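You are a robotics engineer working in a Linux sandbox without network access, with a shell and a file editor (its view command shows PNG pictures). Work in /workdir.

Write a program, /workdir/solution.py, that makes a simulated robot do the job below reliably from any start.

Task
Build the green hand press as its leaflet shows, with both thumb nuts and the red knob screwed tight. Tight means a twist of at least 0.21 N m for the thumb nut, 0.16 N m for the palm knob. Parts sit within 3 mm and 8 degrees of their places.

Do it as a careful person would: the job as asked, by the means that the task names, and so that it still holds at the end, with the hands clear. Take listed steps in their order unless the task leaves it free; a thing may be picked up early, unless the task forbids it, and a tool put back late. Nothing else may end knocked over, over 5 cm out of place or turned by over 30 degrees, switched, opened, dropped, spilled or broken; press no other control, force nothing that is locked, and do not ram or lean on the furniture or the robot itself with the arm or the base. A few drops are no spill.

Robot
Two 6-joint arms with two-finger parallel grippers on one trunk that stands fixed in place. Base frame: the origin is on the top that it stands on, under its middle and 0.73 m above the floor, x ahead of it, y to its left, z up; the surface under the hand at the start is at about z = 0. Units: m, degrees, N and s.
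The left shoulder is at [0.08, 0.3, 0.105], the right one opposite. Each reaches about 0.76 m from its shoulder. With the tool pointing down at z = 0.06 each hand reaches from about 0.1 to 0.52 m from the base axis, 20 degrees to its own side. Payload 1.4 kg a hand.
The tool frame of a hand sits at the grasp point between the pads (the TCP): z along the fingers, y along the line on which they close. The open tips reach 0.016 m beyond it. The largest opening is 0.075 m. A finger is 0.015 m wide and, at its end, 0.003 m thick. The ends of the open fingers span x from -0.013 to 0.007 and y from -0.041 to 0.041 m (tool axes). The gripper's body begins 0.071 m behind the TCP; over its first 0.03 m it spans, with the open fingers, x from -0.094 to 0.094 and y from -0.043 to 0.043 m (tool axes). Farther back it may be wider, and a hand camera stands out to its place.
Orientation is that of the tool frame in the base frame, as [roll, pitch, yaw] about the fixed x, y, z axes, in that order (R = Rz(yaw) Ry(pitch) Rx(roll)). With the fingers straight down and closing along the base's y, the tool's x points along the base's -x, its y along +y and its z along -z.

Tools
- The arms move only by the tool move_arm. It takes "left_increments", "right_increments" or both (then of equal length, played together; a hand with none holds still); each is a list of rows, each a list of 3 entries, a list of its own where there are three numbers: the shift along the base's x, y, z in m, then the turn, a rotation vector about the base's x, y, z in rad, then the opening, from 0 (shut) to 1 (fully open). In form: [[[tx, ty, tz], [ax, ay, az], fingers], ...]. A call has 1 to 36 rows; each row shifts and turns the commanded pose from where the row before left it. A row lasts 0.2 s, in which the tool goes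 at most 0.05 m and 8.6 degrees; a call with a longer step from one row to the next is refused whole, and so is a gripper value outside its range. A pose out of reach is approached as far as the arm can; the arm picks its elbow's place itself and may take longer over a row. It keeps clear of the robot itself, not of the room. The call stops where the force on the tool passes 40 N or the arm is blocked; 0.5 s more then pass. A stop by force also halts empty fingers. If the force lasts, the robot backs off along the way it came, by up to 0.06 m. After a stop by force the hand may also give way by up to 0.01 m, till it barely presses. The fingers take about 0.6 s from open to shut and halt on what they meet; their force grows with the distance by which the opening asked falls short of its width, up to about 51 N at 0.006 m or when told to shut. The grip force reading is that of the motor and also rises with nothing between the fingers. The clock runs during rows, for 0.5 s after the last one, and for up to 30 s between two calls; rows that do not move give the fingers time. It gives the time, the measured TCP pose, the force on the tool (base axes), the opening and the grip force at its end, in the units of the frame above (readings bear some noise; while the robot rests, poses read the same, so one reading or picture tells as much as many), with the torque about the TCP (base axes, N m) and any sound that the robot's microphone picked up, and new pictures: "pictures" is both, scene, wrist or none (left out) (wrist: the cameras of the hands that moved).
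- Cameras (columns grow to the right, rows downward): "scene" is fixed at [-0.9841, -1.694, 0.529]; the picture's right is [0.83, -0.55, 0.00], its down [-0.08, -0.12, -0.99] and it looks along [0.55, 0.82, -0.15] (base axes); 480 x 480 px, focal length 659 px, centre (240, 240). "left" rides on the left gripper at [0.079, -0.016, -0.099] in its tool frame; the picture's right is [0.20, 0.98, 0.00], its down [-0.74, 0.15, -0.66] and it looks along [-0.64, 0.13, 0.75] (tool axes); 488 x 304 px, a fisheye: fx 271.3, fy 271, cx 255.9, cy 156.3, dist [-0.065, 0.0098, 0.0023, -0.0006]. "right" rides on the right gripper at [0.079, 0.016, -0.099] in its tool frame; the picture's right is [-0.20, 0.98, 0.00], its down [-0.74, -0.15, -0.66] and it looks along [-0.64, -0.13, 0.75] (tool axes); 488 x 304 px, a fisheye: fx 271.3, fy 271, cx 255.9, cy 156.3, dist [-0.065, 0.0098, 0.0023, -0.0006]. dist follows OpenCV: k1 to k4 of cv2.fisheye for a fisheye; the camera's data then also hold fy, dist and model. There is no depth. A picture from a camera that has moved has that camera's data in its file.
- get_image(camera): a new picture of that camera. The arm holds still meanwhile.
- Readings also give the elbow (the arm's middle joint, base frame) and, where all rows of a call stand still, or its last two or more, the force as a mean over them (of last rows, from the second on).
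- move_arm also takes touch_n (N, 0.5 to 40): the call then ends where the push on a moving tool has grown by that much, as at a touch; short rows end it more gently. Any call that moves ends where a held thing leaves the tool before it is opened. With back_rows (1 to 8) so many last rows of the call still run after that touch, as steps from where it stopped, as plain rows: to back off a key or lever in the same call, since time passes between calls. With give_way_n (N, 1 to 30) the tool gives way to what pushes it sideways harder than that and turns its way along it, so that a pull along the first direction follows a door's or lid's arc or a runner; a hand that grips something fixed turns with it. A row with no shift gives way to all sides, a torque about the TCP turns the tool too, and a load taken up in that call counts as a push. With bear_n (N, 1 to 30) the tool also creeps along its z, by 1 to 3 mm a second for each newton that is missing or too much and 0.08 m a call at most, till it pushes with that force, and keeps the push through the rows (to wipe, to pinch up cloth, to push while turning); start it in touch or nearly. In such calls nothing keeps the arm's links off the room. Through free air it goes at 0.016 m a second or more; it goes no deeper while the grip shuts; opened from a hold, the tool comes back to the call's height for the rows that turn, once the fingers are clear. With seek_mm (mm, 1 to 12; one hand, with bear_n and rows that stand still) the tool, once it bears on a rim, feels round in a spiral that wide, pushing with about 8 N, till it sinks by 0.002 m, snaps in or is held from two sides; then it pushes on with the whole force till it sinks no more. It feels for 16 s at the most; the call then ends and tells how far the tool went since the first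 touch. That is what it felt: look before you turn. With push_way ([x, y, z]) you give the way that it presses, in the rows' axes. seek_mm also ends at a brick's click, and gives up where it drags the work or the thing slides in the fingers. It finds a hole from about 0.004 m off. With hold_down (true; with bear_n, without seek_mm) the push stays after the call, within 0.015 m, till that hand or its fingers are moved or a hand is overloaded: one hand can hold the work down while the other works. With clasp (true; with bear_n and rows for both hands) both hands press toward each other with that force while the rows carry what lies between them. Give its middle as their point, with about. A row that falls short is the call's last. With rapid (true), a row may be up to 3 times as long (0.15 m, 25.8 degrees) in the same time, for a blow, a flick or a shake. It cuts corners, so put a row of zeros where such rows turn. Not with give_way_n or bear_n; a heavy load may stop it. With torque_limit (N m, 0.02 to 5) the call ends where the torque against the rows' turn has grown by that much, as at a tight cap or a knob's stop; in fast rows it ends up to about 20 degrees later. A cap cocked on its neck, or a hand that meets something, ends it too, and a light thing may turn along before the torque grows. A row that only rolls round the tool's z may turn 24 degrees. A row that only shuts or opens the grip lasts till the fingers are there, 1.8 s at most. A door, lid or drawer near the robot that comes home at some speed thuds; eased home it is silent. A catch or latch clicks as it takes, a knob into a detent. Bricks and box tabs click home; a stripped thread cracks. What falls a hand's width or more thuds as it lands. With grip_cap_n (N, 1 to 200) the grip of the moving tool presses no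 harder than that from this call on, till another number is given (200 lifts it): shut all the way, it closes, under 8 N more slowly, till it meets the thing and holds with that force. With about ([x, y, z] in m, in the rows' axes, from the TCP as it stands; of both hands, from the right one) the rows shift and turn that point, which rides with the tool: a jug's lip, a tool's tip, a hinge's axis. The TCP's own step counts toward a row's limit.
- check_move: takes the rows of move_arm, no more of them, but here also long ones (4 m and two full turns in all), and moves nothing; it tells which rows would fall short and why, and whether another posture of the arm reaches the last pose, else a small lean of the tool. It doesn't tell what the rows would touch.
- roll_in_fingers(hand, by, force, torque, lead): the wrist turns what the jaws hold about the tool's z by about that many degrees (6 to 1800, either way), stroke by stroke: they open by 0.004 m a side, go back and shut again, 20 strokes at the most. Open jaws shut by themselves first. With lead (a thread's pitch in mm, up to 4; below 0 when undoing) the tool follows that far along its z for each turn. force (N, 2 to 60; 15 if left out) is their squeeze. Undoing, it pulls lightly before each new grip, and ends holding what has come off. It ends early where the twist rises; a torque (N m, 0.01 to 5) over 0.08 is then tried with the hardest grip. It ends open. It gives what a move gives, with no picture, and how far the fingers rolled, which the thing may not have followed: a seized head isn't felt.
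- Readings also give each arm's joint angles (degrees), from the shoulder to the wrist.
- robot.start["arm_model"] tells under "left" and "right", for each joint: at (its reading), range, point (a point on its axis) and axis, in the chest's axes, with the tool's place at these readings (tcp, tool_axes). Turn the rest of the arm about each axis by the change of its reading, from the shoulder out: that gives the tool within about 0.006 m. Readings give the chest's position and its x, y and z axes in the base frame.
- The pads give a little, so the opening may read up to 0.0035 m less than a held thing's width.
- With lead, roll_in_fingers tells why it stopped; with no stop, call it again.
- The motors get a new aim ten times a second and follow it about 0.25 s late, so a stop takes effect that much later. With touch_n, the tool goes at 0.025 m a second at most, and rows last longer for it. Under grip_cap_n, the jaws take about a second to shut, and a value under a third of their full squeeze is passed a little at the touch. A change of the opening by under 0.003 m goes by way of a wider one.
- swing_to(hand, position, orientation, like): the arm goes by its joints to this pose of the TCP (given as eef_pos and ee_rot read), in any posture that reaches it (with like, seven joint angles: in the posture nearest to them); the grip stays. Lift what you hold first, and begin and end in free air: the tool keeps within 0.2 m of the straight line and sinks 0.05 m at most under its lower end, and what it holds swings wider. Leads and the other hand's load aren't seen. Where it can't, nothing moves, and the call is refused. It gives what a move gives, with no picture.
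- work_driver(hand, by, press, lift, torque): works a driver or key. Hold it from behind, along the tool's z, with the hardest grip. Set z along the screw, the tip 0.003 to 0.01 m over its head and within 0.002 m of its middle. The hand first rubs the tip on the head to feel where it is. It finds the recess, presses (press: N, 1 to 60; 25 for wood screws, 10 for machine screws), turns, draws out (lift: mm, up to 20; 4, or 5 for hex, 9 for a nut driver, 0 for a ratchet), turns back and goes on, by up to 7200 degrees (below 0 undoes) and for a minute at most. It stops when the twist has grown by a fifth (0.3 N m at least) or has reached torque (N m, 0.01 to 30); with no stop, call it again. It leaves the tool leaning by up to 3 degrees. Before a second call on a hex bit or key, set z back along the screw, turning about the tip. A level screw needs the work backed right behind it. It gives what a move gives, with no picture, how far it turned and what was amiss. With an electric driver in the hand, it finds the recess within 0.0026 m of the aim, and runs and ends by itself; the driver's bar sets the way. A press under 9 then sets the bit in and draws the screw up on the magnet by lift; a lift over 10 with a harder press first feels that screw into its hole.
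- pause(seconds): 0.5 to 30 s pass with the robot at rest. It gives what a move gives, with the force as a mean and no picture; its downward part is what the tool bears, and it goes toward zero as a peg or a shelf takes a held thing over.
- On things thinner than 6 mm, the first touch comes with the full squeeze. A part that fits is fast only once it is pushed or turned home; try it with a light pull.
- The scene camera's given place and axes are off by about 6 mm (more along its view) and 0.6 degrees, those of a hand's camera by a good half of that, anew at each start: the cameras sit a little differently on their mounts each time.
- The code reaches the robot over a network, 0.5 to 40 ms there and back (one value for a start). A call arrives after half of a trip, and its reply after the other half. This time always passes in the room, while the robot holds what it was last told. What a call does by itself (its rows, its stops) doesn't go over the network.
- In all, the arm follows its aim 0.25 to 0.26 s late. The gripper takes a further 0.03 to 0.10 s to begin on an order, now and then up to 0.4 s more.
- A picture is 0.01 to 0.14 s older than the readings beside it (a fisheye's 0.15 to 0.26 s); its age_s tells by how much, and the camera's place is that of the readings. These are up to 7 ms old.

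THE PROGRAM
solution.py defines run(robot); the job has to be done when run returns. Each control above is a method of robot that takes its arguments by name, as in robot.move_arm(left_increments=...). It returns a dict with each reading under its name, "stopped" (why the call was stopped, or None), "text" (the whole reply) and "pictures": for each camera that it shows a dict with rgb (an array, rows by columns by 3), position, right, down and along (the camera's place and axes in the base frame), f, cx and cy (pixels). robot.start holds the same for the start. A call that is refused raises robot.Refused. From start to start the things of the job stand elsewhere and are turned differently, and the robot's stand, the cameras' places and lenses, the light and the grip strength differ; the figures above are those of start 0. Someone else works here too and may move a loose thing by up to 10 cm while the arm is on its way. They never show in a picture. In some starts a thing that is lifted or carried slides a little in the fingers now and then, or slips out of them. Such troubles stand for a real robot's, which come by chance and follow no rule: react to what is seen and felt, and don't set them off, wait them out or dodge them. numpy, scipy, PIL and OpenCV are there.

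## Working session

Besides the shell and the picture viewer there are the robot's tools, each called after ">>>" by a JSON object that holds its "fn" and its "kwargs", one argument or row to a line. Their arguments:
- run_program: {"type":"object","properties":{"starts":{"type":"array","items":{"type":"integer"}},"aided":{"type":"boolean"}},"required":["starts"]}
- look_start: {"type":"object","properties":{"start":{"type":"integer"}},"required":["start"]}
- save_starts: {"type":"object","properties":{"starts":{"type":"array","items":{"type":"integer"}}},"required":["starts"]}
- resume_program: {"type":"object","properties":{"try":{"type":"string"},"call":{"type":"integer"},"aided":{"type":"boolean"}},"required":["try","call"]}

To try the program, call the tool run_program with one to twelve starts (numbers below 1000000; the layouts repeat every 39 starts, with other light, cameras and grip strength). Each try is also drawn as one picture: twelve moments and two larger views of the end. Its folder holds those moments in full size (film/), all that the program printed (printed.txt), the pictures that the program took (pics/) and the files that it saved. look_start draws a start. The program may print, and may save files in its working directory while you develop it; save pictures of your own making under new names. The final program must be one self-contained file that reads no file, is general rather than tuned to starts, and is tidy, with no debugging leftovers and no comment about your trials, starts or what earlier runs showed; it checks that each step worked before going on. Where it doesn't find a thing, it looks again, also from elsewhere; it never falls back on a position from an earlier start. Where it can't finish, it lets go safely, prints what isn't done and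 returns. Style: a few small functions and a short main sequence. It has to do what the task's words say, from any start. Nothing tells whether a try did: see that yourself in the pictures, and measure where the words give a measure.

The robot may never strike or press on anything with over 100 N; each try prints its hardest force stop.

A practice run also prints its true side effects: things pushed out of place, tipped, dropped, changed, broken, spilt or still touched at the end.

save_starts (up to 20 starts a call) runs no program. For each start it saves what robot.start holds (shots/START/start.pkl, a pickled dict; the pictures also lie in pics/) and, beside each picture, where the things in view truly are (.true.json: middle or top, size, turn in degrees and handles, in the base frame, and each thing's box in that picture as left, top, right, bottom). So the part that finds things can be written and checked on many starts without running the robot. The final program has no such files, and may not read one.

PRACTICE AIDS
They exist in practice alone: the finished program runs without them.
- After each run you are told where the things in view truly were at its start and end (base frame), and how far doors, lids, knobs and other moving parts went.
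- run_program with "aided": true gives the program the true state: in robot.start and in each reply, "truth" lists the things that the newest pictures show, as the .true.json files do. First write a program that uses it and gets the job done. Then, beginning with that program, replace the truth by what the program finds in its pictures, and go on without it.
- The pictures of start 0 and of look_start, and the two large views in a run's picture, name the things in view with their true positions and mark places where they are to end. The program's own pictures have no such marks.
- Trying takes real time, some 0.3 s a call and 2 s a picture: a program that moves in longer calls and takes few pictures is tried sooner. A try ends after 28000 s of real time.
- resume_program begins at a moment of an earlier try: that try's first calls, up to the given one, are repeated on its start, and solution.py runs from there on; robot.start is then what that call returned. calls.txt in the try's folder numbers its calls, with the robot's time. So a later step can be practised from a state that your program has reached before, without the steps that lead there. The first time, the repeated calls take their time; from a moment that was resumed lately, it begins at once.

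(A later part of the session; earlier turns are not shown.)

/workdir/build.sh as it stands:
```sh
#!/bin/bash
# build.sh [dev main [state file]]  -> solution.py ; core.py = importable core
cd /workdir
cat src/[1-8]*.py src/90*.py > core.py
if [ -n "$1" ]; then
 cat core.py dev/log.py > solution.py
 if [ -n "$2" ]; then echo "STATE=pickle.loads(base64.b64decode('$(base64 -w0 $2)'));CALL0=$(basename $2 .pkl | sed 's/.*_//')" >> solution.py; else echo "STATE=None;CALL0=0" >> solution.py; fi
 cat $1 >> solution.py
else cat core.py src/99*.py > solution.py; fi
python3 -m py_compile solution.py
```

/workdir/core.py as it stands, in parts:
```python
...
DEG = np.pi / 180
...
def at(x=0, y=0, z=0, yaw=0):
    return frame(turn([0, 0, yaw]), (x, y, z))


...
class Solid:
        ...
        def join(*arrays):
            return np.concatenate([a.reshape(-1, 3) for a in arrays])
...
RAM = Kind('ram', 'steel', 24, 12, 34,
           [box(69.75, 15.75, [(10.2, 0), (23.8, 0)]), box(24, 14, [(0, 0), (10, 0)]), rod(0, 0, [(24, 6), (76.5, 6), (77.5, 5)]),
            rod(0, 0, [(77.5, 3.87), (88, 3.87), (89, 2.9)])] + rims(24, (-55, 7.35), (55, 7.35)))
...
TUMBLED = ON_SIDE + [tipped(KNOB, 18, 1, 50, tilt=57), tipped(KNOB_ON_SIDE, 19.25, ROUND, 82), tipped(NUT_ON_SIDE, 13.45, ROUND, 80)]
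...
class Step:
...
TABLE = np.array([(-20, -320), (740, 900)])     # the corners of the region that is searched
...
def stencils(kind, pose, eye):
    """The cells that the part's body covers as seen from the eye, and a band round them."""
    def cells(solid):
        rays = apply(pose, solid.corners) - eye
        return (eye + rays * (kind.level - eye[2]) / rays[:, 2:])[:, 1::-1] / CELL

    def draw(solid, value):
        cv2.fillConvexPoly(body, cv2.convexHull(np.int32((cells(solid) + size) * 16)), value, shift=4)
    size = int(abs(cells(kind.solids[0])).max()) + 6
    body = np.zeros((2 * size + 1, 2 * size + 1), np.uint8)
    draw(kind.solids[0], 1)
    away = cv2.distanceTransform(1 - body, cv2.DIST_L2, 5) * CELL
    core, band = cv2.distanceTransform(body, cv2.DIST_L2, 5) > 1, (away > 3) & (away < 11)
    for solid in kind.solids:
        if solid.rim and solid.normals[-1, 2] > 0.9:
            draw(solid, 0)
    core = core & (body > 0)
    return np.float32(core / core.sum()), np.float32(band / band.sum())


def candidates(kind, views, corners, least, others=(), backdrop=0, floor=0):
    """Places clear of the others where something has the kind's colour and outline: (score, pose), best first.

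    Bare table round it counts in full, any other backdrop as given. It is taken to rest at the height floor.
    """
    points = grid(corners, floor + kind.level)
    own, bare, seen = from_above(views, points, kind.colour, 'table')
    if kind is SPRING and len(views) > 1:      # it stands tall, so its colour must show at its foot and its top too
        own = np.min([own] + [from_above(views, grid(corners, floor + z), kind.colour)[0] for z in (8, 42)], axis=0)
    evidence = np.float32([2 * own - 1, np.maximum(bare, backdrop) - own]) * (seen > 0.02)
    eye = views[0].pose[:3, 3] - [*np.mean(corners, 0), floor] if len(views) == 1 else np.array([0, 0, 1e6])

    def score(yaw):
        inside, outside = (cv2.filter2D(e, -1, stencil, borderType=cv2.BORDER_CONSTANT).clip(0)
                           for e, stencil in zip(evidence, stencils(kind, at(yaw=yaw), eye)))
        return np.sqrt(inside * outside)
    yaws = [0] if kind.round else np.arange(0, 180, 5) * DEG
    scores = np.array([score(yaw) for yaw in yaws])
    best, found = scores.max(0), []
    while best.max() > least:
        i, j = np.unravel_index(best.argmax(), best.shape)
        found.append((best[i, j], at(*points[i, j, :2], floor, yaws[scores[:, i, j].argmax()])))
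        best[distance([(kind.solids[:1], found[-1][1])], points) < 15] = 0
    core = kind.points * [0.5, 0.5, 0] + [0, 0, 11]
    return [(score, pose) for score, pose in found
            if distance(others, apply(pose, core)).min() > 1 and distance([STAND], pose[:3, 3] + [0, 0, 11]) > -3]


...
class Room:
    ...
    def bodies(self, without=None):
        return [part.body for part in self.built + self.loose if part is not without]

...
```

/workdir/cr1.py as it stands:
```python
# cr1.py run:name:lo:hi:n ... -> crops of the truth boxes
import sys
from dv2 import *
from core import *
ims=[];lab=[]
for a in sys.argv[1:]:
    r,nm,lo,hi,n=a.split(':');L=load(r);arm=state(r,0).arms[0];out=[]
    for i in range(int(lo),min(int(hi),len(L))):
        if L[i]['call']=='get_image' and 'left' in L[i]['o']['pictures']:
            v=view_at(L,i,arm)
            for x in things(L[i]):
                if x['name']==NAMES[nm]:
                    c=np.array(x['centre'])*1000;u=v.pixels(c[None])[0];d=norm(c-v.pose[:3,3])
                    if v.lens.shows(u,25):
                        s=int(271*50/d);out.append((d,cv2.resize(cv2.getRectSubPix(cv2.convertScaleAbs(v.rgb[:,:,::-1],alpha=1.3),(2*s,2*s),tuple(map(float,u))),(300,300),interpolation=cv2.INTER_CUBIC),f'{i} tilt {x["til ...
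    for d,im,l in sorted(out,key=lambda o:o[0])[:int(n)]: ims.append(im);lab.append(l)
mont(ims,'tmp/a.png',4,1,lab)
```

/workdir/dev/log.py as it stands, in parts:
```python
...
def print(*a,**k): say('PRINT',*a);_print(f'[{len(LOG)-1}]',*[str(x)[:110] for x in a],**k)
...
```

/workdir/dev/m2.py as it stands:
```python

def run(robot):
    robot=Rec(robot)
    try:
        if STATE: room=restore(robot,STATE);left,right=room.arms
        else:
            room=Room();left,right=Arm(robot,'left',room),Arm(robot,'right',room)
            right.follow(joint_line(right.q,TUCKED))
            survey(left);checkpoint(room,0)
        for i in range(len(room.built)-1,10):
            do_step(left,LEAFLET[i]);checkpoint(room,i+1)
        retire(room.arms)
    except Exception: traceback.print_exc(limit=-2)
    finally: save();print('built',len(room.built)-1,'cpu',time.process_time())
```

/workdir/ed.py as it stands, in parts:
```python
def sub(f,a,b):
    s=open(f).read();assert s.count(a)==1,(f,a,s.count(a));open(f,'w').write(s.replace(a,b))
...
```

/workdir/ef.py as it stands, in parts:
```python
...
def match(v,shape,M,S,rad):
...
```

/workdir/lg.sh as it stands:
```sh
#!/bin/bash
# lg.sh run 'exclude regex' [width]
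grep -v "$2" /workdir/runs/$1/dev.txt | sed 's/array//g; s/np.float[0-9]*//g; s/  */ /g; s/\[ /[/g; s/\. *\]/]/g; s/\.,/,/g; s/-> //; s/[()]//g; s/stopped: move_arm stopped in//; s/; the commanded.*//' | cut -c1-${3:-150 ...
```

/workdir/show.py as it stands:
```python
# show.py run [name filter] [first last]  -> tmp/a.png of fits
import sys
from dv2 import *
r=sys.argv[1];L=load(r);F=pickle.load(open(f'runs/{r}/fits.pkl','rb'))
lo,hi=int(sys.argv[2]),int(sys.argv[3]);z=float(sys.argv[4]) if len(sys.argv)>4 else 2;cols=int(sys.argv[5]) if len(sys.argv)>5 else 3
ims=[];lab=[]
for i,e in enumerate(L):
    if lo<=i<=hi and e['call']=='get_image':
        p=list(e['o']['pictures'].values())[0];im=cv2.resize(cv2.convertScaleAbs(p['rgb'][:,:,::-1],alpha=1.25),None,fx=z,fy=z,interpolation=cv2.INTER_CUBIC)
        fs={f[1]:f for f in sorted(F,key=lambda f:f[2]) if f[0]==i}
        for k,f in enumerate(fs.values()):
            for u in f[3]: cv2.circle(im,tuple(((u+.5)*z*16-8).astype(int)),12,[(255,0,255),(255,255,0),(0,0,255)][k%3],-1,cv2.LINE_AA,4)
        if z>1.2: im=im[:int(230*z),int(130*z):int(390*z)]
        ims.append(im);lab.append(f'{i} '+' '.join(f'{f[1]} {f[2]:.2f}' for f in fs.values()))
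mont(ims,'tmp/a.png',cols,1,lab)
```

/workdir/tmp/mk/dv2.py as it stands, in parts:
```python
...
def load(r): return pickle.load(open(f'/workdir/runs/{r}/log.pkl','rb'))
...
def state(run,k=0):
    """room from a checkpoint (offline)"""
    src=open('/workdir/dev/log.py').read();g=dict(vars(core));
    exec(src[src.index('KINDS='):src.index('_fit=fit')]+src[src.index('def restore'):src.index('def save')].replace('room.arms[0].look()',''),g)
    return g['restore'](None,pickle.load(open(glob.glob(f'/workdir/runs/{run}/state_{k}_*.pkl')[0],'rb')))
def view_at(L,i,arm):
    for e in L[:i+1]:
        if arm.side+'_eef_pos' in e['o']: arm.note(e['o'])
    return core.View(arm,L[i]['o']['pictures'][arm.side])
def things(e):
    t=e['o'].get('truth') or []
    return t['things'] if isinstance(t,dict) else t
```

>>> {"fn": "run_program", "kwargs": {
  "starts": [102,106,107,108,109,112,113,115],
  "aided": true
}}

```text
start 102: the program ran to its end; ended at 2180 s after 1074 calls; force stops 0; side effects: cp collar0 on the floor; picture: runs/039_start102/film.png
truly, at the start (base frame, m): brass die middle [0.451, 0.292, 0.008], turned 167.0 degrees; press ram middle [0.392, 0.46, 0.045], turned -101.0 degrees; press bridge middle [0.439, 0.101, 0.006], turned -43.0 degrees; stop collar middle [0.288, 0.204, 0.006], turned -160.0 degrees; return spring middle [0.29, 0.249, 0.025], turned 159.0 degrees; thumb nut middle [0.299, 0.145, 0.007], turned -47.0 degrees; thumb nut middle [0.209, 0.184, 0.007], turned -109.0 degrees; palm knob middle [0.314, 0.068, 0.015], turned -132.0 degrees; catch cup middle [0.468, -0.382, 0.028], turned 90.0 degrees; separator drum middle [0.455, -0.154, 0.031], turned -86.0 degrees; rotor nut middle [0.243, -0.257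, 0.007], turned 90.0 degrees; gate rest middle [0.238, -0.352, 0.007], turned 0.0 degrees; feed hopper middle [0.398, -0.487, 0.023], turned 90.0 degrees; orange rotor middle [0.273, -0.162, 0.013], turned -70.0 degrees; hand press leaflet middle [0.626, 0.272, 0.133], turned -90.0 degrees; spring separator leaflet middle [0.632, -0.322, 0.133], turned -90.0 degrees
truly, at the end (base frame, m): brass die middle [0.348, 0.288, 0.026], turned -90.0 degrees; press ram middle [0.348, 0.288, 0.103], turned -90.0 degrees; press bridge middle [0.439, 0.101, 0.006], turned -43.0 degrees; thumb nut middle [0.299, 0.145, 0.007], turned -47.0 degrees; thumb nut middle [0.209, 0.184, 0.007], turned -109.0 degrees; palm knob middle [0.314, 0.068, 0.015], turned -132.0 degrees; rotor nut middle [0.243, -0.257, 0.007], turned 90.0 degrees; gate rest middle [0.238, -0.352, 0.007], turned 0.0 degrees; orange rotor middle [0.273, -0.162, 0.013], turned -70.0 degrees; catch cup middle [0.468, -0.382, 0.028], turned 90.0 degrees; feed hopper middle [0.398, -0.487, 0.023], turned 90.0 degrees; separator drum middle [0.455, -0.154, 0.031], turned -86.0 degrees; hand press leaflet middle [0.626, 0.272, 0.133], turned -90.0 degrees; spring separator leaflet middle [0.632, -0.322, 0.133], turned -90.0 degrees
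[163] DROP die [([1, 7, 34], 31), ([1, 12, 72], 30)]
[304] DROP spring [([143, 11, 9], 90), ([-56, -1, 43], 0)]
[438] DROP ram [([-25, 94, 31], 71)]
[450] the ram is not where it was seen
[487] the ram is not where it was seen
[546] the fingers did not close on the ram
[587] the ram is not where it was seen
[697] DROP ram [([2, 14, 153], 12), ([-43, 105, 16], 90)]
[784] the collar is not where it was seen
[863] DROP collar [([-55, -1, 88], 0)]
[863] at home collar
[864] no collar was found
[917] no collar was found
[968] no collar was found
[1016] no collar was found
[1072] no collar was found

start 106: the program ran to its end; ended at 2830 s after 1467 calls; force stops 0; side effects: cp ram was dropped, not set down; cp nut0 was dropped, not set down; cp bridge was dropped, not set down; picture: runs/039_start106/film.png
truly, at the start (base frame, m): brass die middle [0.304, 0.509, 0.008], turned 170.0 degrees; press ram middle [0.152, 0.416, 0.045], turned 45.0 degrees; press bridge middle [0.446, 0.461, 0.006], turned 82.0 degrees; return spring middle [0.295, 0.159, 0.025], turned -137.0 degrees; stop collar middle [0.267, 0.349, 0.006], turned 26.0 degrees; return spring middle [0.294, 0.406, 0.025], turned -60.0 degrees; stop collar middle [0.346, 0.19, 0.006], turned -31.0 degrees; thumb nut middle [0.365, 0.115, 0.007], turned 118.0 degrees; thumb nut middle [0.194, 0.066, 0.007], turned -152.0 degrees; palm knob middle [0.146, 0.169, 0.015], turned -162.0 degrees; catch cup middle [0.468, -0.382, 0.028], turned 90.0 degrees; separator drum middle [0.455, -0.154, 0.031], turned -86.0 degrees; rotor nut middle [0.243, -0.257, 0.007], turned 90.0 degrees; gate rest middle [0.238, -0.352, 0.007], turned 0.0 degrees; feed hopper middle [0.398, -0.487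, 0.023], turned 90.0 degrees; orange rotor middle [0.273, -0.162, 0.013], turned -70.0 degrees
truly, at the end (base frame, m): brass die middle [0.348, 0.288, 0.026], turned -90.0 degrees; press ram middle [0.348, 0.288, 0.103], turned 90.0 degrees; press bridge middle [0.347, 0.288, 0.102], turned -90.0 degrees; thumb nut middle [0.104, 0.535, 0.014], turned -82.0 degrees; thumb nut middle [0.194, 0.066, 0.007], turned -152.0 degrees; palm knob middle [0.431, 0.512, 0.015], turned -164.0 degrees; rotor nut middle [0.243, -0.257, 0.007], turned 90.0 degrees; gate rest middle [0.238, -0.352, 0.007], turned 0.0 degrees; orange rotor middle [0.273, -0.162, 0.013], turned -70.0 degrees; catch cup middle [0.468, -0.382, 0.028], turned 90.0 degrees; feed hopper middle [0.398, -0.487, 0.023], turned 90.0 degrees; separator drum middle [0.455, -0.154, 0.031], turned -86.0 degrees; hand press leaflet middle [0.623, 0.352, 0.133], turned -88.0 degrees; spring separator leaflet middle [0.632, -0.322, 0.133], turned -90.0 degrees
[172] DROP die [([0, 13, 33], 26), ([0, 14, 73], 25)]
[319] DROP spring [([-54, 2, 43], 0), ([175, -50, 9], 90)]
[481] DROP ram [([-8, -10, 154], 8), ([8, -66, 45], 0)]
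[542] DROP ram [([10, 117, 16], 90)]
[566] the hand did not get down to the ram
[648] the hand did not get down to the ram
[877] DROP collar [([89, -134, 6], 0)]
[1072] DROP collar [([29, 8, 89], 178), ([30, 3, 131], 177)]
[1136] DROP collar [([-55, 1, 88], 0)]
[1301] DROP bridge [([-28, -146, 6], 180)]
[1418] DROP thumb nut []
[1465] DROP knob [([7, 1, 156], 26)]

start 107: the program ran to its end; ended at 3417 s after 1703 calls; force stops 2, the hardest at 45 N; side effects: cp knob on the floor; picture: runs/039_start107/film.png
truly, at the start (base frame, m): brass die middle [0.171, 0.087, 0.008], turned -15.0 degrees; press ram middle [0.406, 0.335, 0.045], turned 89.0 degrees; press bridge middle [0.328, -0.136, 0.006], turned 33.0 degrees; return spring middle [0.449, 0.161, 0.025], turned 120.0 degrees; stop collar middle [0.4, 0.227, 0.006], turned 44.0 degrees; return spring middle [0.236, 0.13, 0.025], turned 85.0 degrees; stop collar middle [0.271, 0.28, 0.006], turned -116.0 degrees; thumb nut middle [0.235, 0.03, 0.007], turned 95.0 degrees; thumb nut middle [0.172, 0.235, 0.007], turned -87.0 degrees; palm knob middle [0.301, 0.007, 0.015], turned -148.0 degrees; separator drum middle [0.455, -0.254, 0.031], turned -86.0 degrees; orange rotor middle [0.273, -0.262, 0.013], turned -70.0 degrees; rotor nut middle [0.243, -0.357, 0.007], turned 90.0 degrees; catch cup middle [0.468, -0.482, 0.028], turned 90.0 degrees; hand press leaflet middle [0.621, 0.175, 0.133], turned -87.0 degrees; gate rest middle [0.238, -0.452, 0.007], turned 0.0 degrees
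truly, at the end (base frame, m): brass die middle [0.348, 0.188, 0.026], turned -90.0 degrees; press ram middle [0.348, 0.188, 0.103], turned -90.0 degrees; press bridge middle [0.347, 0.188, 0.102], turned 90.0 degrees; return spring middle [0.349, 0.244, 0.043], turned 8.0 degrees; stop collar middle [0.348, 0.133, 0.088], turned 14.0 degrees; return spring middle [0.349, 0.133, 0.043], turned -176.0 degrees; stop collar middle [0.348, 0.243, 0.088], turned -54.0 degrees; thumb nut middle [0.235, 0.03, 0.007], turned 95.0 degrees; thumb nut middle [0.514, -0.208, 0.014], turned -69.0 degrees; orange rotor middle [0.273, -0.262, 0.013], turned -70.0 degrees; rotor nut middle [0.243, -0.357, 0.007], turned 90.0 degrees; gate rest middle [0.238, -0.452, 0.007], turned 0.0 degrees; separator drum middle [0.453, -0.261, 0.031], turned -84.0 degrees; catch cup middle [0.468, -0.482, 0.028], turned 90.0 degrees; feed hopper middle [0.398, -0.587, 0.023], turned 90.0 degrees; hand press leaflet middle [0.621, 0.175, 0.133], turned -87.0 degrees
[168] DROP die [([1, 17, 32], 21), ([2, 19, 71], 20)]
[303] DROP spring [([-15, -161, 9], 90), ([-55, 1, 43], 0)]
[469] DROP ram [([-40, 105, 16], 90)]
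[570] DROP ram [([0, 29, 109], 20), ([65, 50, 111], 7)]
[580] the ram is not where it was seen
[623] the ram is not where it was seen
[803] DROP collar [([39, -52, 6], 0)]
[927] the hand did not get down to the collar
[971] the collar is not where it was seen
[994] the collar is not where it was seen
[1076] the collar slipped out of the fingers
[1159] DROP collar [([-55, 0, 88], 0), ([144, -28, 6], 0)]
[1214] DROP collar [([-55, 0, 88], 0), ([97, 48, 6], 180)]
[1315] DROP bridge [([-11, 79, 6], 0)]
[1430] DROP thumb nut [([-157, 114, 7], 0)]
[1535] a knob is missing
[1617] a knob is missing
[1701] DROP knob []

start 108: the program ran to its end; ended at 1405 s after 691 calls; force stops 0; side effects: none; picture: runs/039_start108/film.png
truly, at the start (base frame, m): brass die middle [0.159, 0.195, 0.008], turned 77.0 degrees; press ram middle [0.461, 0.255, 0.045], turned -112.0 degrees; press bridge middle [0.407, -0.06, 0.006], turned 81.0 degrees; return spring middle [0.272, 0.219, 0.025], turned -62.0 degrees; stop collar middle [0.353, 0.378, 0.006], turned 16.0 degrees; return spring middle [0.288, 0.403, 0.025], turned -86.0 degrees; stop collar middle [0.415, 0.097, 0.006], turned 29.0 degrees; thumb nut middle [0.233, 0.162, 0.007], turned 14.0 degrees; thumb nut middle [0.236, 0.022, 0.007], turned -77.0 degrees; palm knob middle [0.314, -0.088, 0.015], turned -171.0 degrees; separator drum middle [0.455, -0.304, 0.031], turned -86.0 degrees; orange rotor middle [0.273, -0.312, 0.013], turned -70.0 degrees; rotor nut middle [0.243, -0.407, 0.007], turned 90.0 degrees; hand press leaflet middle [0.622, 0.161, 0.133], turned -90.0 degrees; catch cup middle [0.468, -0.532, 0.028], turned 90.0 degrees; spring separator leaflet middle [0.632,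 -0.472, 0.133], turned -90.0 degrees
truly, at the end (base frame, m): brass die middle [0.348, 0.138, 0.026], turned 90.0 degrees; press ram middle [0.437, 0.139, 0.027], turned -101.0 degrees; press bridge middle [0.407, -0.06, 0.006], turned 81.0 degrees; return spring middle [0.348, 0.083, 0.043], turned -115.0 degrees; return spring middle [0.348, 0.193, 0.043], turned -144.0 degrees; stop collar middle [0.415, 0.096, 0.006], turned 30.0 degrees; thumb nut middle [0.233, 0.162, 0.007], turned 14.0 degrees; thumb nut middle [0.236, 0.022, 0.007], turned -77.0 degrees; palm knob middle [0.314, -0.088, 0.015], turned -171.0 degrees; orange rotor middle [0.273, -0.312, 0.013], turned -70.0 degrees; rotor nut middle [0.243, -0.407, 0.007], turned 90.0 degrees; separator drum middle [0.455, -0.304, 0.031], turned -86.0 degrees; gate rest middle [0.238, -0.502, 0.007], turned 0.0 degrees; catch cup middle [0.468, -0.532, 0.028], turned 90.0 degrees; hand press leaflet middle [0.622, 0.161, 0.133], turned -90.0 degrees; feed hopper middle [0.398, -0.637, 0.023], turned 90.0 degrees
[170] DROP die [([7, 15, 32], 22), ([7, 17, 70], 22)]
[319] DROP spring [([-55, 0, 43], 0)]
[471] DROP ram [([2, -89, 27], 82)]
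[481] the ram is not where it was seen
[526] the ram is not where it was seen
[608] the ram is not where it was seen
[651] the ram is not where it was seen
[688] the ram is not where it was seen

start 109: the program ran to its end; ended at 2288 s after 1045 calls; force stops 0; side effects: none; picture: runs/039_start109/film.png
truly, at the start (base frame, m): brass die middle [0.237, 0.171, 0.008], turned 75.0 degrees; press ram middle [0.448, 0.211, 0.045], turned 49.0 degrees; press bridge middle [0.387, -0.061, 0.006], turned -150.0 degrees; return spring middle [0.367, 0.094, 0.025], turned -142.0 degrees; stop collar middle [0.275, 0.063, 0.006], turned -35.0 degrees; return spring middle [0.228, 0.315, 0.025], turned 92.0 degrees; stop collar middle [0.381, 0.333, 0.006], turned -29.0 degrees; thumb nut middle [0.154, 0.234, 0.007], turned -47.0 degrees; thumb nut middle [0.216, 0.002, 0.007], turned -43.0 degrees; palm knob middle [0.285, 0.276, 0.015], turned 177.0 degrees; separator drum middle [0.455, -0.254, 0.031], turned -86.0 degrees; orange rotor middle [0.273, -0.262, 0.013], turned -70.0 degrees; rotor nut middle [0.243, -0.357, 0.007], turned 90.0 degrees; catch cup middle [0.468, -0.482, 0.028], turned 90.0 degrees; hand press leaflet middle [0.63, 0.198, 0.133], turned -89.0 degrees; gate rest middle [0.238, -0.452, 0.007], turned 0.0 degrees
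truly, at the end (base frame, m): brass die middle [0.348, 0.188, 0.026], turned 90.0 degrees; press bridge middle [0.387, -0.061, 0.006], turned -150.0 degrees; return spring middle [0.347, 0.243, 0.043], turned 176.0 degrees; stop collar middle [0.381, 0.333, 0.006], turned -29.0 degrees; thumb nut middle [0.154, 0.234, 0.007], turned -47.0 degrees; orange rotor middle [0.273, -0.262, 0.013], turned -70.0 degrees; rotor nut middle [0.243, -0.357, 0.007], turned 90.0 degrees; gate rest middle [0.238, -0.452, 0.007], turned 0.0 degrees; separator drum middle [0.455, -0.254, 0.031], turned -86.0 degrees; catch cup middle [0.468, -0.482, 0.028], turned 90.0 degrees; feed hopper middle [0.398, -0.587, 0.023], turned 90.0 degrees; hand press leaflet middle [0.63, 0.198, 0.133], turned -89.0 degrees; spring separator leaflet middle [0.632, -0.422, 0.133], turned -90.0 degrees
[161] the hand did not get down to the die
[243] the hand did not get down to the die
[337] DROP die [([2, -12, 31], 17), ([3, -14, 67], 12)]
[481] DROP spring [([-56, -2, 43], 0)]
[584] the ram slipped out of the fingers
[661] DROP ram [([7, 9, 154], 13), ([120, 78, 16], 90)]
[671] the ram is not where it was seen
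[710] the ram is not where it was seen
[857] DROP ram [([-12, 12, 154], 11), ([1, 32, 107], 26)]
[867] the ram is not where it was seen
[906] the ram is not where it was seen
[963] the ram is not where it was seen
[1005] the ram is not where it was seen
[1043] the ram is not where it was seen

start 112: the program ran to its end; ended at 2297 s after 1127 calls; force stops 0; side effects: none; picture: runs/039_start112/film.png
truly, at the start (base frame, m): brass die middle [0.238, 0.312, 0.008], turned 25.0 degrees; press ram middle [0.451, 0.556, 0.045], turned 53.0 degrees; press bridge middle [0.38, 0.209, 0.006], turned 176.0 degrees; return spring middle [0.238, 0.611, 0.025], turned -157.0 degrees; stop collar middle [0.346, 0.288, 0.006], turned -142.0 degrees; return spring middle [0.243, 0.563, 0.025], turned 36.0 degrees; stop collar middle [0.051, 0.506, 0.006], turned -92.0 degrees; thumb nut middle [0.293, 0.459, 0.007], turned -123.0 degrees; thumb nut middle [0.183, 0.193, 0.007], turned 14.0 degrees; palm knob middle [0.114, 0.46, 0.015], turned 139.0 degrees; catch cup middle [0.468, -0.282, 0.028], turned 90.0 degrees; feed hopper middle [0.398, -0.387, 0.023], turned 90.0 degrees; gate rest middle [0.238, -0.252, 0.007], turned 0.0 degrees; spring separator leaflet middle [0.632, -0.222, 0.133], turned -90.0 degrees; rotor nut middle [0.243, -0.157, 0.007], turned 90.0 degrees; hand press leaflet middle [0.632, 0.388, 0.133], turned -90.0 degrees
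truly, at the end (base frame, m): brass die middle [0.348, 0.388, 0.026], turned -90.0 degrees; press ram middle [0.348, 0.388, 0.103], turned 90.0 degrees; press bridge middle [0.349, 0.387, 0.102], turned -90.0 degrees; return spring middle [0.348, 0.442, 0.043], turned 120.0 degrees; stop collar middle [0.347, 0.443, 0.088], turned -179.0 degrees; thumb nut middle [0.349, 0.353, 0.122], turned 11.0 degrees; palm knob middle [0.093, -0.189, 0.02], turned -109.0 degrees; gate rest middle [0.238, -0.252, 0.007], turned 0.0 degrees; feed hopper middle [0.398, -0.387, 0.023], turned 90.0 degrees; rotor nut middle [0.243, -0.157, 0.007], turned 90.0 degrees; catch cup middle [0.468, -0.282, 0.028], turned 90.0 degrees; orange rotor middle [0.273, -0.062, 0.013], turned -70.0 degrees; separator drum middle [0.455, -0.054, 0.031], turned -86.0 degrees; hand press leaflet middle [0.632, 0.388, 0.133], turned -90.0 degrees; spring separator leaflet middle [0.632, -0.222, 0.133], turned -90.0 degrees
[165] the fingers did not close on the die
[267] DROP die [([-12, -13, 32], 23), ([-12, -14, 68], 16)]
[387] the spring slipped out of the fingers
[571] DROP ram [([-1, 2, 103], 0)]
[571] at home ram
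[599] DROP collar [([-55, 1, 88], 0)]
[599] at home collar
[645] DROP collar [([-55, 1, 88], 0), ([74, -88, 6], 0)]
[684] DROP collar [([-55, 1, 88], 0), ([54, 2, 88], 0)]
[684] at home collar
[733] DROP bridge [([31, 71, 6], 180)]
[861] DROP thumb nut [([88, 53, 7], 0), ([-36, 2, 121], 90)]
[957] a knob is missing
[1044] a knob is missing
[1125] DROP knob []

start 113: the program ran to its end; ended at 2643 s after 1330 calls; force stops 0; side effects: cp collar0 on the floor; picture: runs/039_start113/film.png
truly, at the start (base frame, m): brass die middle [0.273, 0.228, 0.008], turned 63.0 degrees; press ram middle [0.213, 0.402, 0.045], turned 48.0 degrees; press bridge middle [0.431, 0.02, 0.006], turned -52.0 degrees; return spring middle [0.31, 0.452, 0.025], turned -1.0 degrees; stop collar middle [0.438, 0.206, 0.006], turned -4.0 degrees; return spring middle [0.475, 0.286, 0.025], turned -130.0 degrees; stop collar middle [0.471, 0.376, 0.006], turned -109.0 degrees; thumb nut middle [0.143, 0.112, 0.007], turned 54.0 degrees; thumb nut middle [0.418, 0.161, 0.007], turned 107.0 degrees; palm knob middle [0.278, 0.073, 0.015], turned 75.0 degrees; separator drum middle [0.455, -0.254, 0.031], turned -86.0 degrees; orange rotor middle [0.273, -0.262, 0.013], turned -70.0 degrees; rotor nut middle [0.243, -0.357, 0.007], turned 90.0 degrees; catch cup middle [0.468, -0.482, 0.028], turned 90.0 degrees; hand press leaflet middle [0.632, 0.177, 0.133], turned -90.0 degrees; gate rest middle [0.238, -0.452, 0.007], turned 0.0 degrees
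truly, at the end (base frame, m): brass die middle [0.348, 0.188, 0.026], turned 90.0 degrees; press ram middle [0.348, 0.188, 0.103], turned 90.0 degrees; press bridge middle [0.431, 0.02, 0.006], turned -52.0 degrees; return spring middle [0.348, 0.242, 0.043], turned -27.0 degrees; return spring middle [0.348, 0.132, 0.043], turned -71.0 degrees; stop collar middle [0.347, 0.133, 0.088], turned 149.0 degrees; thumb nut middle [0.143, 0.112, 0.007], turned 54.0 degrees; thumb nut middle [0.418, 0.161, 0.007], turned 107.0 degrees; palm knob middle [0.278, 0.073, 0.015], turned 75.0 degrees; orange rotor middle [0.273, -0.262, 0.013], turned -70.0 degrees; rotor nut middle [0.243, -0.357, 0.007], turned 90.0 degrees; gate rest middle [0.238, -0.452, 0.007], turned 0.0 degrees; separator drum middle [0.455, -0.254, 0.031], turned -86.0 degrees; catch cup middle [0.468, -0.482, 0.028], turned 90.0 degrees; feed hopper middle [0.398, -0.587, 0.023], turned 90.0 degrees; hand press leaflet middle [0.633, 0.177, 0.133], turned -90.0 degrees
[171] DROP die [([7, 16, 32], 21), ([7, 19, 71], 21)]
[324] DROP spring [([-57, -1, 43], 0)]
[517] DROP ram [([55, 109, 16], 90)]
[647] DROP ram [([3, -18, 153], 9), ([32, -124, 16], 90)]
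[657] the ram is not where it was seen
[696] the ram is not where it was seen
[901] DROP collar [([11, -176, 6], 0), ([-56, 0, 88], 0)]
[901] at home collar
[1012] a collar is missing
[1096] a collar is missing
[1178] DROP collar [([-56, 0, 88], 0)]
[1179] no collar was found
[1249] a collar is missing
[1328] a collar is missing

start 115: the program ran to its end; ended at 2539 s after 1264 calls; force stops 1, the hardest at 46 N; side effects: none; picture: runs/039_start115/film.png
truly, at the start (base frame, m): brass die middle [0.164, 0.218, 0.008], turned 45.0 degrees; press ram middle [0.486, 0.21, 0.045], turned -75.0 degrees; press bridge middle [0.163, 0.07, 0.006], turned 90.0 degrees; return spring middle [0.332, 0.42, 0.025], turned 39.0 degrees; stop collar middle [0.201, 0.443, 0.006], turned 112.0 degrees; return spring middle [0.399, 0.237, 0.025], turned -130.0 degrees; stop collar middle [0.496, 0.323, 0.006], turned 106.0 degrees; thumb nut middle [0.286, 0.27, 0.007], turned -42.0 degrees; thumb nut middle [0.496, -0.023, 0.007], turned 101.0 degrees; palm knob middle [0.431, 0.032, 0.015], turned 104.0 degrees; separator drum middle [0.455, -0.254, 0.031], turned -86.0 degrees; orange rotor middle [0.273, -0.262, 0.013], turned -70.0 degrees; rotor nut middle [0.243, -0.357, 0.007], turned 90.0 degrees; catch cup middle [0.468, -0.482, 0.028], turned 90.0 degrees; hand press leaflet middle [0.632, 0.188, 0.133], turned -90.0 degrees; gate rest middle [0.238, -0.452, 0.007], turned 0.0 degrees
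truly, at the end (base frame, m): brass die middle [0.348, 0.188, 0.026], turned 90.0 degrees; press ram middle [0.329, 0.184, 0.107], turned -110.0 degrees; press bridge middle [0.163, 0.07, 0.006], turned 90.0 degrees; return spring middle [0.348, 0.134, 0.043], turned 109.0 degrees; stop collar middle [0.348, 0.133, 0.074], turned 143.0 degrees; stop collar middle [0.098, 0.303, 0.006], turned 72.0 degrees; thumb nut middle [0.286, 0.27, 0.007], turned -42.0 degrees; thumb nut middle [0.496, -0.023, 0.007], turned 101.0 degrees; palm knob middle [0.431, 0.032, 0.015], turned 104.0 degrees; orange rotor middle [0.273, -0.262, 0.013], turned -70.0 degrees; rotor nut middle [0.243, -0.357, 0.007], turned 90.0 degrees; gate rest middle [0.238, -0.452, 0.007], turned 0.0 degrees; separator drum middle [0.455, -0.254, 0.031], turned -86.0 degrees; catch cup middle [0.468, -0.482, 0.028], turned 90.0 degrees; feed hopper middle [0.398, -0.587, 0.023], turned 90.0 degrees; spring separator leaflet middle [0.632, -0.422, 0.133], turned -90.0 degrees
[168] the hand did not get down to the die
[261] DROP die [([8, 6, 36], 31), ([8, 13, 68], 28)]
[288] the die slipped out of the fingers
[357] the die is not where it was seen
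[407] the die slipped out of the fingers
[583] DROP spring [([-55, 1, 43], 0), ([-36, -54, 21], 120)]
[798] DROP ram [([-18, -151, 16], 89)]
[809] the ram is not where it was seen
[929] DROP ram [([-8, 1, 155], 0)]
[929] at home ram
[975] DROP collar [([-52, -5, 141], 0)]
[1037] not at home
[1048] at home collar
[1055] the collar is out of reach
[1095] the collar is out of reach
[1150] the collar is out of reach
[1211] the collar is not where it was seen
[1262] the collar is out of reach
```

```bash
cd /workdir; for s in 102 108 109 113 115; do echo == $s; awk '/DROP ram \[-|DROP ram \[ *[0-9]/{f=1} /pick collar/{f=0} f' runs/039_start$s/dev.txt | grep -E 'find_parts|identify|perched|PRINT|on_press|lift_off' | sed -E 's/array\(//g; s/ +/ /g; s/wall [0-9.]+ .*(ram~?0?\[[^]]*\]).*/\1/; s/\.[0-9]+//g' | grep -v 'on_press ram False' | cut -c1-125 | head -22; done
```

```text
== 102
[438] -> find_parts ram[275. 277]
[438] PRINT DROP ram [([-25, 94, 31], 71)]
[450] -> identify ram [275. 277 0. 0. 0. 105. ] true ([254., 264., 31.]), -69, 71)
[450] PRINT the ram is not where it was seen
[477] -> find_parts ram[575. 62]
[487] -> identify ram [575. 62 0. 0. 0. -25. ] true ([254., 264., 31.]), -69, 71)
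[487] PRINT the ram is not where it was seen
[517] -> find_parts ram~0[527 127]
[535] -> perched ram ('ram~0', [273, 270, 15, -2, 30, 18]), ([254., 264., 31.]), -69, 71))
[535] lift_off ram 1023
[546] PRINT the fingers did not close on the ram
[577] -> find_parts ram~0[530. 127]
[587] -> identify ram~0 [530. 127 0. 0. 0. 0. ] true ([239., 259., 16.]), -72, 90)
[587] PRINT the ram is not where it was seen
[611] -> find_parts ram[265. 265.]
[621] -> identify ram~0 [ 266 266 4 -0. -0 -162] true ([239., 259., 16.]), -72, 90)
[654] -> identify ram [181 -0 4 -0 -0 -59] true ([186., 0., 45.]), -59, 0)
[697] -> find_parts ram[225. 220.]
[697] PRINT DROP ram [([2, 14, 153], 12), ([-43, 105, 16], 90)]
[707] -> identify ram~0 [228 223 2 0 0 59] true ([242., 246., 16.]), -31, 90)
[737] -> identify ram [177 -3 3 -0 0 -60] true ([179., -4., 45.]), 121, 0)
[779] -> on_press ram [346 288 57] true ([348., 288., 103.]), -90, 0) t1535
== 108
[471] -> find_parts ram~0[525. 17]
[471] PRINT DROP ram [([2, -89, 27], 82)]
[481] -> identify ram~0 [525. 17 0. 0. 0. 0. ] true ([437., 139., 27.]), -101, 82)
[481] PRINT the ram is not where it was seen
[516] -> find_parts ram~0[527 20. ]
[526] -> identify ram~0 [527 20. 0. 0. 0. 0. ] true ([437., 139., 27.]), -101, 82)
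[526] PRINT the ram is not where it was seen
[583] -> find_parts ram[410. 147]
[598] -> perched ram None
[598] -> perched ram None
[608] -> identify ram [410. 147 0. 0. 0. -95. ] true ([437., 139., 27.]), -101, 82)
[608] PRINT the ram is not where it was seen
[641] -> find_parts ram~0[417 147]
[651] -> identify ram~0 [417 147 0. 0. 0. 0. ] true ([437., 139., 27.]), -101, 82)
[651] PRINT the ram is not where it was seen
[678] -> find_parts ram[410. 142]
[688] -> identify ram [ 410. 142 0. 0. 0. -100. ] true ([437., 139., 27.]), -101, 82)
[688] PRINT the ram is not where it was seen
== 109
[661] -> find_parts ram~0[530. 50.]
[661] PRINT DROP ram [([7, 9, 154], 13), ([120, 78, 16], 90)]
[671] -> identify ram~0 [530. 50. 0. 0. 0. 0.] true ([271., 311., 16.]), 35, 90)
[671] PRINT the ram is not where it was seen
[700] -> find_parts ram~0[535. 347]
[710] -> identify ram~0 [535. 347 0. 0. 0. 0. ] true ([271., 311., 16.]), 35, 90)
[710] PRINT the ram is not where it was seen
[749] -> find_parts ram[287 292]
[765] -> perched ram None
[765] -> perched ram None
[775] -> identify ram~0 [280 283 -0 0 0 124] true ([271., 311., 16.]), 35, 90)
[806] -> identify ram [279 384 -3 0 0 -20] true ([275., 381., 45.]), -19, 0)
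[857] -> find_parts ram~0[532 50. ]
[857] PRINT DROP ram [([-12, 12, 154], 11), ([1, 32, 107], 26)]
[867] -> identify ram~0 [532 50. 0. 0. 0. 0. ] true ([315., 191., 107.]), -125, 26)
[867] PRINT the ram is not where it was seen
[896] -> find_parts ram~0[532 47]
[906] -> identify ram~0 [532 47 0. 0. 0. 5. ] true ([315., 191., 107.]), -125, 26)
[906] PRINT the ram is not where it was seen
[938] -> find_parts ram~0[532 50. ]
[953] -> perched ram None
[953] -> perched ram None
== 113
[517] -> find_parts ram[262 230. ]
[517] PRINT DROP ram [([55, 109, 16], 90)]
[527] -> identify ram~0 [260 223 1 0 -0 145] true ([239., 244., 16.]), 56, 90)
[558] -> identify ram~0 [ 180 -21 4 -0 0 -160] true ([151., -27., 16.]), 110, 90)
[589] -> identify ram [185 -17 2 -0 0 111] true ([185., -19., 45.]), 112, 0)
[647] -> find_parts ram~0[537 30. ]
[647] PRINT DROP ram [([3, -18, 153], 9), ([32, -124, 16], 90)]
[657] -> identify ram~0 [537 30. 0. 0. 0. 0. ] true ([472., 220., 16.]), 161, 90)
[657] PRINT the ram is not where it was seen
[686] -> find_parts ram~0[537 30. ]
[696] -> identify ram~0 [537 30. 0. 0. 0. 0. ] true ([472., 220., 16.]), 161, 90)
[696] PRINT the ram is not where it was seen
[741] -> find_parts ram[462 192]
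[757] -> perched ram None
[757] -> perched ram None
[767] -> identify ram~0 [457 199 4 -0 -0 71] true ([472., 220., 16.]), 161, 90)
[799] -> identify ram [185 -51 2 -0 0. 35] true ([186., -53., 45.]), 35, 0)
[869] -> on_press ram [345 189 57] true ([348., 188., 103.]), 90, 0) t1648
== 115
[798] -> find_parts ram[582 -30. ]
[798] PRINT DROP ram [([-18, -151, 16], 89)]
[809] -> identify ram [582 -30. 0. 0. 0. -25. ] true ([499., 169., 16.]), -71, 89)
[809] PRINT the ram is not where it was seen
[830] -> find_parts ram[472 157]
[840] -> identify ram~0 [472 161 0 0 -0 18] true ([499., 169., 16.]), -71, 89)
[871] -> identify ram~0 [358 387 3 -0 -0 -69] true ([362., 358., 16.]), -159, 90)
[902] -> identify ram [ 354 378 1 -0 -0 -160] true ([356., 376., 45.]), 21, 0)
[929] -> on_press ram [347 187 59] true ([347., 181., 155.]), -94, 0) t1854
[929] PRINT DROP ram [([-8, 1, 155], 0)]
[929] PRINT at home ram
```

```bash
cd /workdir; export OMP_NUM_THREADS=1; cat > op9.py <<'E'
import re,glob,collections,numpy as np
R=collections.defaultdict(list)
Z={'die':26,'spring':43,'ram':103,'collar':88,'bridge':102,'thumb nut':114,'knob':150}
for d in sorted(glob.glob('runs/03[4789]*')):
    q=[]
    for l in open(d+'/dev.txt'):
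        m=re.search(r'fit (die|spring|ram|collar|bridge|thumb nut|knob) q([\d.]+) n(\d+)',l)
        if 'fit base' in l: q=[]
        if m: q.append((float(m.group(2)),int(m.group(3))))
        m=re.search(r'^\[(\d+)\].*on_press (die|spring|ram|collar|bridge|thumb nut|knob) (False|\[[^]]*\]) true (None|\(array\(\[([^]]*)\])',l)
        if m and q:
            t=m.group(5) and np.array(m.group(5).split(','),float);ok=t is not None and -3<t[2]-Z[m.group(2)]<(11 if m.group(2) in('thumb nut','knob') else 3)
            R[m.group(2),m.group(3)!='False',ok if t is not None else None].append((max(q),d[5:]+':'+m.group(1)))
for k in sorted(R,key=str):
    v=sorted(R[k]);print(k,len(v),[x[0][0] for x in (v[:7] if k[2] else v[-7:])],[x[1] for x in v[-3:]] if k[1]!=k[2] else '')
E
python3 op9.py; ./lg.sh 039_start115 'settle' 200 | awk -F'[][]' '$2>=915 && $2<=930'; python3 show.py 039_start115 920 929 1.2 2
```

```text
('bridge', False, np.False_) 12 [0.54, 0.62, 0.71, 0.71, 0.72, 0.74, 0.78] 
('bridge', True, np.True_) 22 [0.63, 0.73, 0.78, 0.78, 0.8, 0.84, 0.89] 
('collar', False, np.False_) 16 [0.28, 0.29, 0.32, 0.32, 0.33, 0.38, 0.67] 
('collar', False, np.True_) 20 [0.12, 0.19, 0.24, 0.24, 0.24, 0.25, 0.25] ['039_start113:1017', '039_start107:1145', '039_start112:632']
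('collar', True, np.False_) 1 [0.63] ['039_start115:1048']
('collar', True, np.True_) 47 [0.59, 0.62, 0.67, 0.68, 0.71, 0.72, 0.73] 
('die', False, np.False_) 52 [0.22, 0.22, 0.22, 0.23, 0.3, 0.4, 0.44] 
('die', False, np.True_) 18 [0.05, 0.05, 0.06, 0.06, 0.06, 0.07, 0.08] ['037_start81:452', '037_start81:271', '037_start81:519']
('die', True, np.True_) 29 [0.7, 0.72, 0.78, 0.79, 0.81, 0.81, 0.84] 
('knob', False, np.False_) 23 [0.19, 0.19, 0.19, 0.2, 0.22, 0.23, 0.24] 
('knob', False, np.True_) 1 [0.22] ['039_start106:1446']
('knob', True, np.True_) 36 [0.56, 0.56, 0.59, 0.59, 0.61, 0.61, 0.61] 
('ram', False, np.False_) 66 [0.37, 0.37, 0.38, 0.38, 0.39, 0.45, 0.47] 
('ram', False, np.True_) 1 [0.81] ['034_start60:246']
('ram', True, np.False_) 1 [0.54] ['039_start115:929']
('ram', True, np.True_) 26 [0.53, 0.54, 0.59, 0.68, 0.68, 0.69, 0.75] 
('spring', False, np.False_) 12 [0.05, 0.05, 0.07, 0.13, 0.14, 0.16, 0.21] 
('spring', False, np.True_) 18 [0.0, 0.0, 0.0, 0.0, 0.0, 0.0, 0.0] ['039_start113:303', '039_start112:393', '039_start109:461']
('spring', True, np.True_) 59 [0.0, 0.0, 0.0, 0.0, 0.0, 0.0, 0.0] 
('thumb nut', False, np.False_) 8 [0.11, 0.16, 0.22, 0.25, 0.25, 0.27, 0.3] 
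('thumb nut', False, np.True_) 16 [0.21, 0.25, 0.26, 0.3, 0.3, 0.31, 0.32] ['037_start97:651', '034_start80:652', '034_start80:585']
('thumb nut', True, np.True_) 77 [0.44, 0.45, 0.45, 0.47, 0.47, 0.47, 0.48] 
[920] fit ram q0.68 n142 moved [-2.23 -0.22 -4.07 -1.1 0.8 -2.19]
[920] fit ram q0.78 n137 moved [-1.15 0.18 -6.68 -0.87 -1.82 -2.58]
[920] fit base q0.91 n70 moved [0.95 -2.12 1.72 0.02 -0. -0.18]
[920] sight [-5.63 -0.67 114.4 -1.29 1.7 -1.85] F [-1.1 0.3 -3.3] true [349, 183, 155], -92.0, 0 t1837.1 in hand [-2.77 0.78 47.77 178.84 -0.51 -12.68] gap 11.5
[923] DROP ram [-6.16 -5.1 0] 118
[923] take_stock ram 1842.2
[923] retire 1842.2
[929] fit base q0.54 n206 moved [-1.36 0.16 1.43 -0.04 0.13 0.03]
[929] fit ram q0.54 n245 moved [-0.77 -0.32 -0.71 0.06 -0.2 -4.09]
[929] on_press ram [347.96 187.44 59.43] true [347, 181, 155], -94.0, 0 t1854.8
[929] PRINT DROP ram [[-8, 1, 155], 0]
[929] PRINT at home ram
[930] choose_grip collar [497.5 325] merit 6.2 pitch 0 at [-1. 0. 18] q [-2.61 43.32 59.98 78.54 0.62 -80.04] direct True
[930] choose_grip collar [207.5 442.5] merit 6.0 pitch -5 at [-0.12 0. 18.21] q [28.09 -4.5 125.97 63.86 4.9 -60.64] direct True
```

View /workdir/tmp/a.png

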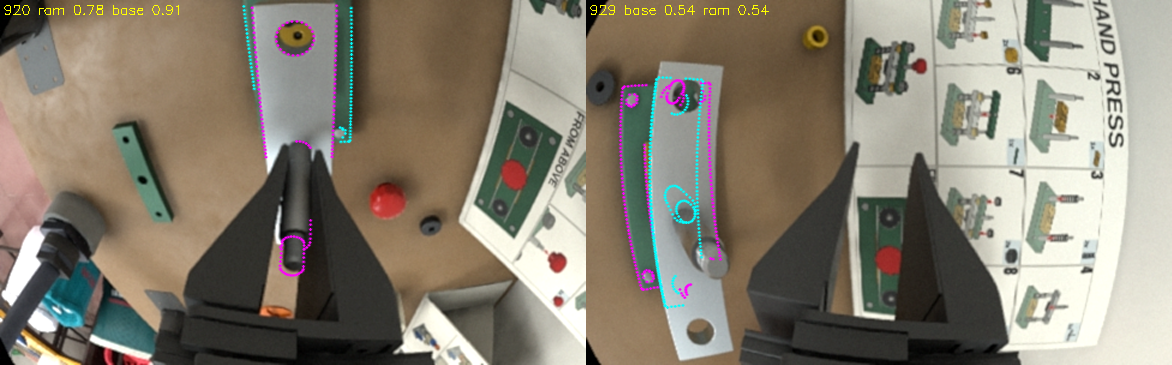

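```bash
cd /workdir; export OMP_NUM_THREADS=1; python3 - <<'E'
from ed import *
sub('src/40_parts.py','''    draw(kind.solids[0], 1)
''','''    for solid in kind.solids if kind.righted else kind.solids[:1]:
        draw(solid, 1)
''')
sub('src/40_parts.py','np.arange(0, 180, 5) * DEG','np.arange(0, 360 // kind.symmetry, 5) * DEG')
sub('src/40_parts.py','size = int(abs(cells(kind.solids[0])).max()) + 6','size = int(max(abs(cells(solid)).max() for solid in kind.solids)) + 6')
E
./build.sh dev/m2.py; cat > rl1.py <<'E'
from dv2 import *
from core import *
import re,time
def cases():
  for d in sorted(glob.glob('runs/039*')):
    L=None;start=None;n=0
    for l in open(d+'/dev.txt'):
        i=int(re.match(r'\[(\d+)',l).group(1)) if re.match(r'\[\d+\]',l) else None
        if 'take_stock ram' in l: start=i
        if 'take_stock collar' in l: start=None
        if '-> find_parts' in l and start:
            L=L or load(d[5:]);room=state(d[5:],3);idx=[j for j in range(start,i+1) if L[j]['call']=='get_image'][2:]
            t=[x for j in range(start,i+12) for x in things(L[j]) if x['name']=='press ram']
            start=None
            if t and t[0]['tilt']>45 and len(idx)>=6: yield d[5:],i,room,[view_at(L,j,room.arms[0]) for j in idx[:6]],t[0]
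if __name__=='__main__':
  for r,i,room,views,t in cases():
    c=np.array(t['centre'])*1000;out=''
    for k in(RAM,TUMBLED[0]):
        out+=' | '+' '.join(f"{s:.2f}@{norm((p@at(27*(k is not RAM)))[:2,3]-c[:2]):.0f}" for s,p in candidates(k,views,TABLE,.3,room.bodies()[:3])[:4])
    print(r,i,c,t['tilt'],out,flush=True)
E
timeout 560 python3 rl1.py
```

```text
039_start102 517 [254. 264.  31.] 71  | 0.49@32 0.42@506 0.35@367 0.35@358 | 0.63@5 0.44@303 0.42@448 0.42@254
039_start102 577 [239. 259.  16.] 90  | 0.47@28 0.47@555 0.38@382 0.38@504 | 0.58@2 0.51@534 0.42@309 0.42@413
039_start106 542 [232. 297.  16.] 90  | 0.57@28 0.40@360 0.36@512 0.35@365 | 0.74@9 0.39@277 0.37@328 0.37@320
039_start106 680 [309. 506.  16.] 90  | 0.46@321 0.46@184 0.45@209 0.41@259 | 0.73@3 0.50@164 0.48@244 0.39@296
039_start108 471 [437. 139.  27.] 82  | 0.50@28 0.47@454 0.43@208 0.36@210 | 0.62@5 0.50@175 0.47@435 0.40@88
039_start108 516 [437. 139.  27.] 82  | 0.42@417 0.42@26 0.39@443 0.38@210 | 0.66@5 0.44@76 0.42@197 0.38@416
039_start108 583 [437. 139.  27.] 82  | 0.46@417 0.45@29 0.42@358 0.37@165 | 0.64@1 0.43@403 0.42@135 0.41@95
039_start108 641 [437. 139.  27.] 82  | 0.43@205 0.43@422 0.42@25 0.37@217 | 0.57@5 0.49@175 0.41@86 0.38@405
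039_start109 700 [271. 311.  16.] 90  | 0.45@25 0.44@620 0.42@270 0.39@726 | 0.74@9 0.47@236 0.43@624 0.41@248
039_start109 749 [271. 311.  16.] 90  | 0.49@25 0.42@620 0.39@270 0.38@430 | 0.69@9 0.49@617 0.47@238 0.42@249
039_start113 686 [472. 220.  16.] 90  | 0.42@136 0.39@258 0.38@27 0.33@190 | 0.69@2 0.50@108 0.36@477 0.33@263
039_start113 741 [472. 220.  16.] 90  | 0.41@367 0.40@28 0.39@197 0.39@464 | 0.75@3 0.48@332 0.44@443 0.44@188
```

```bash
cd /workdir; export OMP_NUM_THREADS=1; sed -i 's/s=int(271\*50\/d)/s=int(271*(50+50*(nm=="ram"))\/d)/' cr1.py; python3 cr1.py 039_start109:ram:938:954:4 039_start108:ram:583:610:2 039_start102:ram:438:452:2
```

```text
(no output)
```

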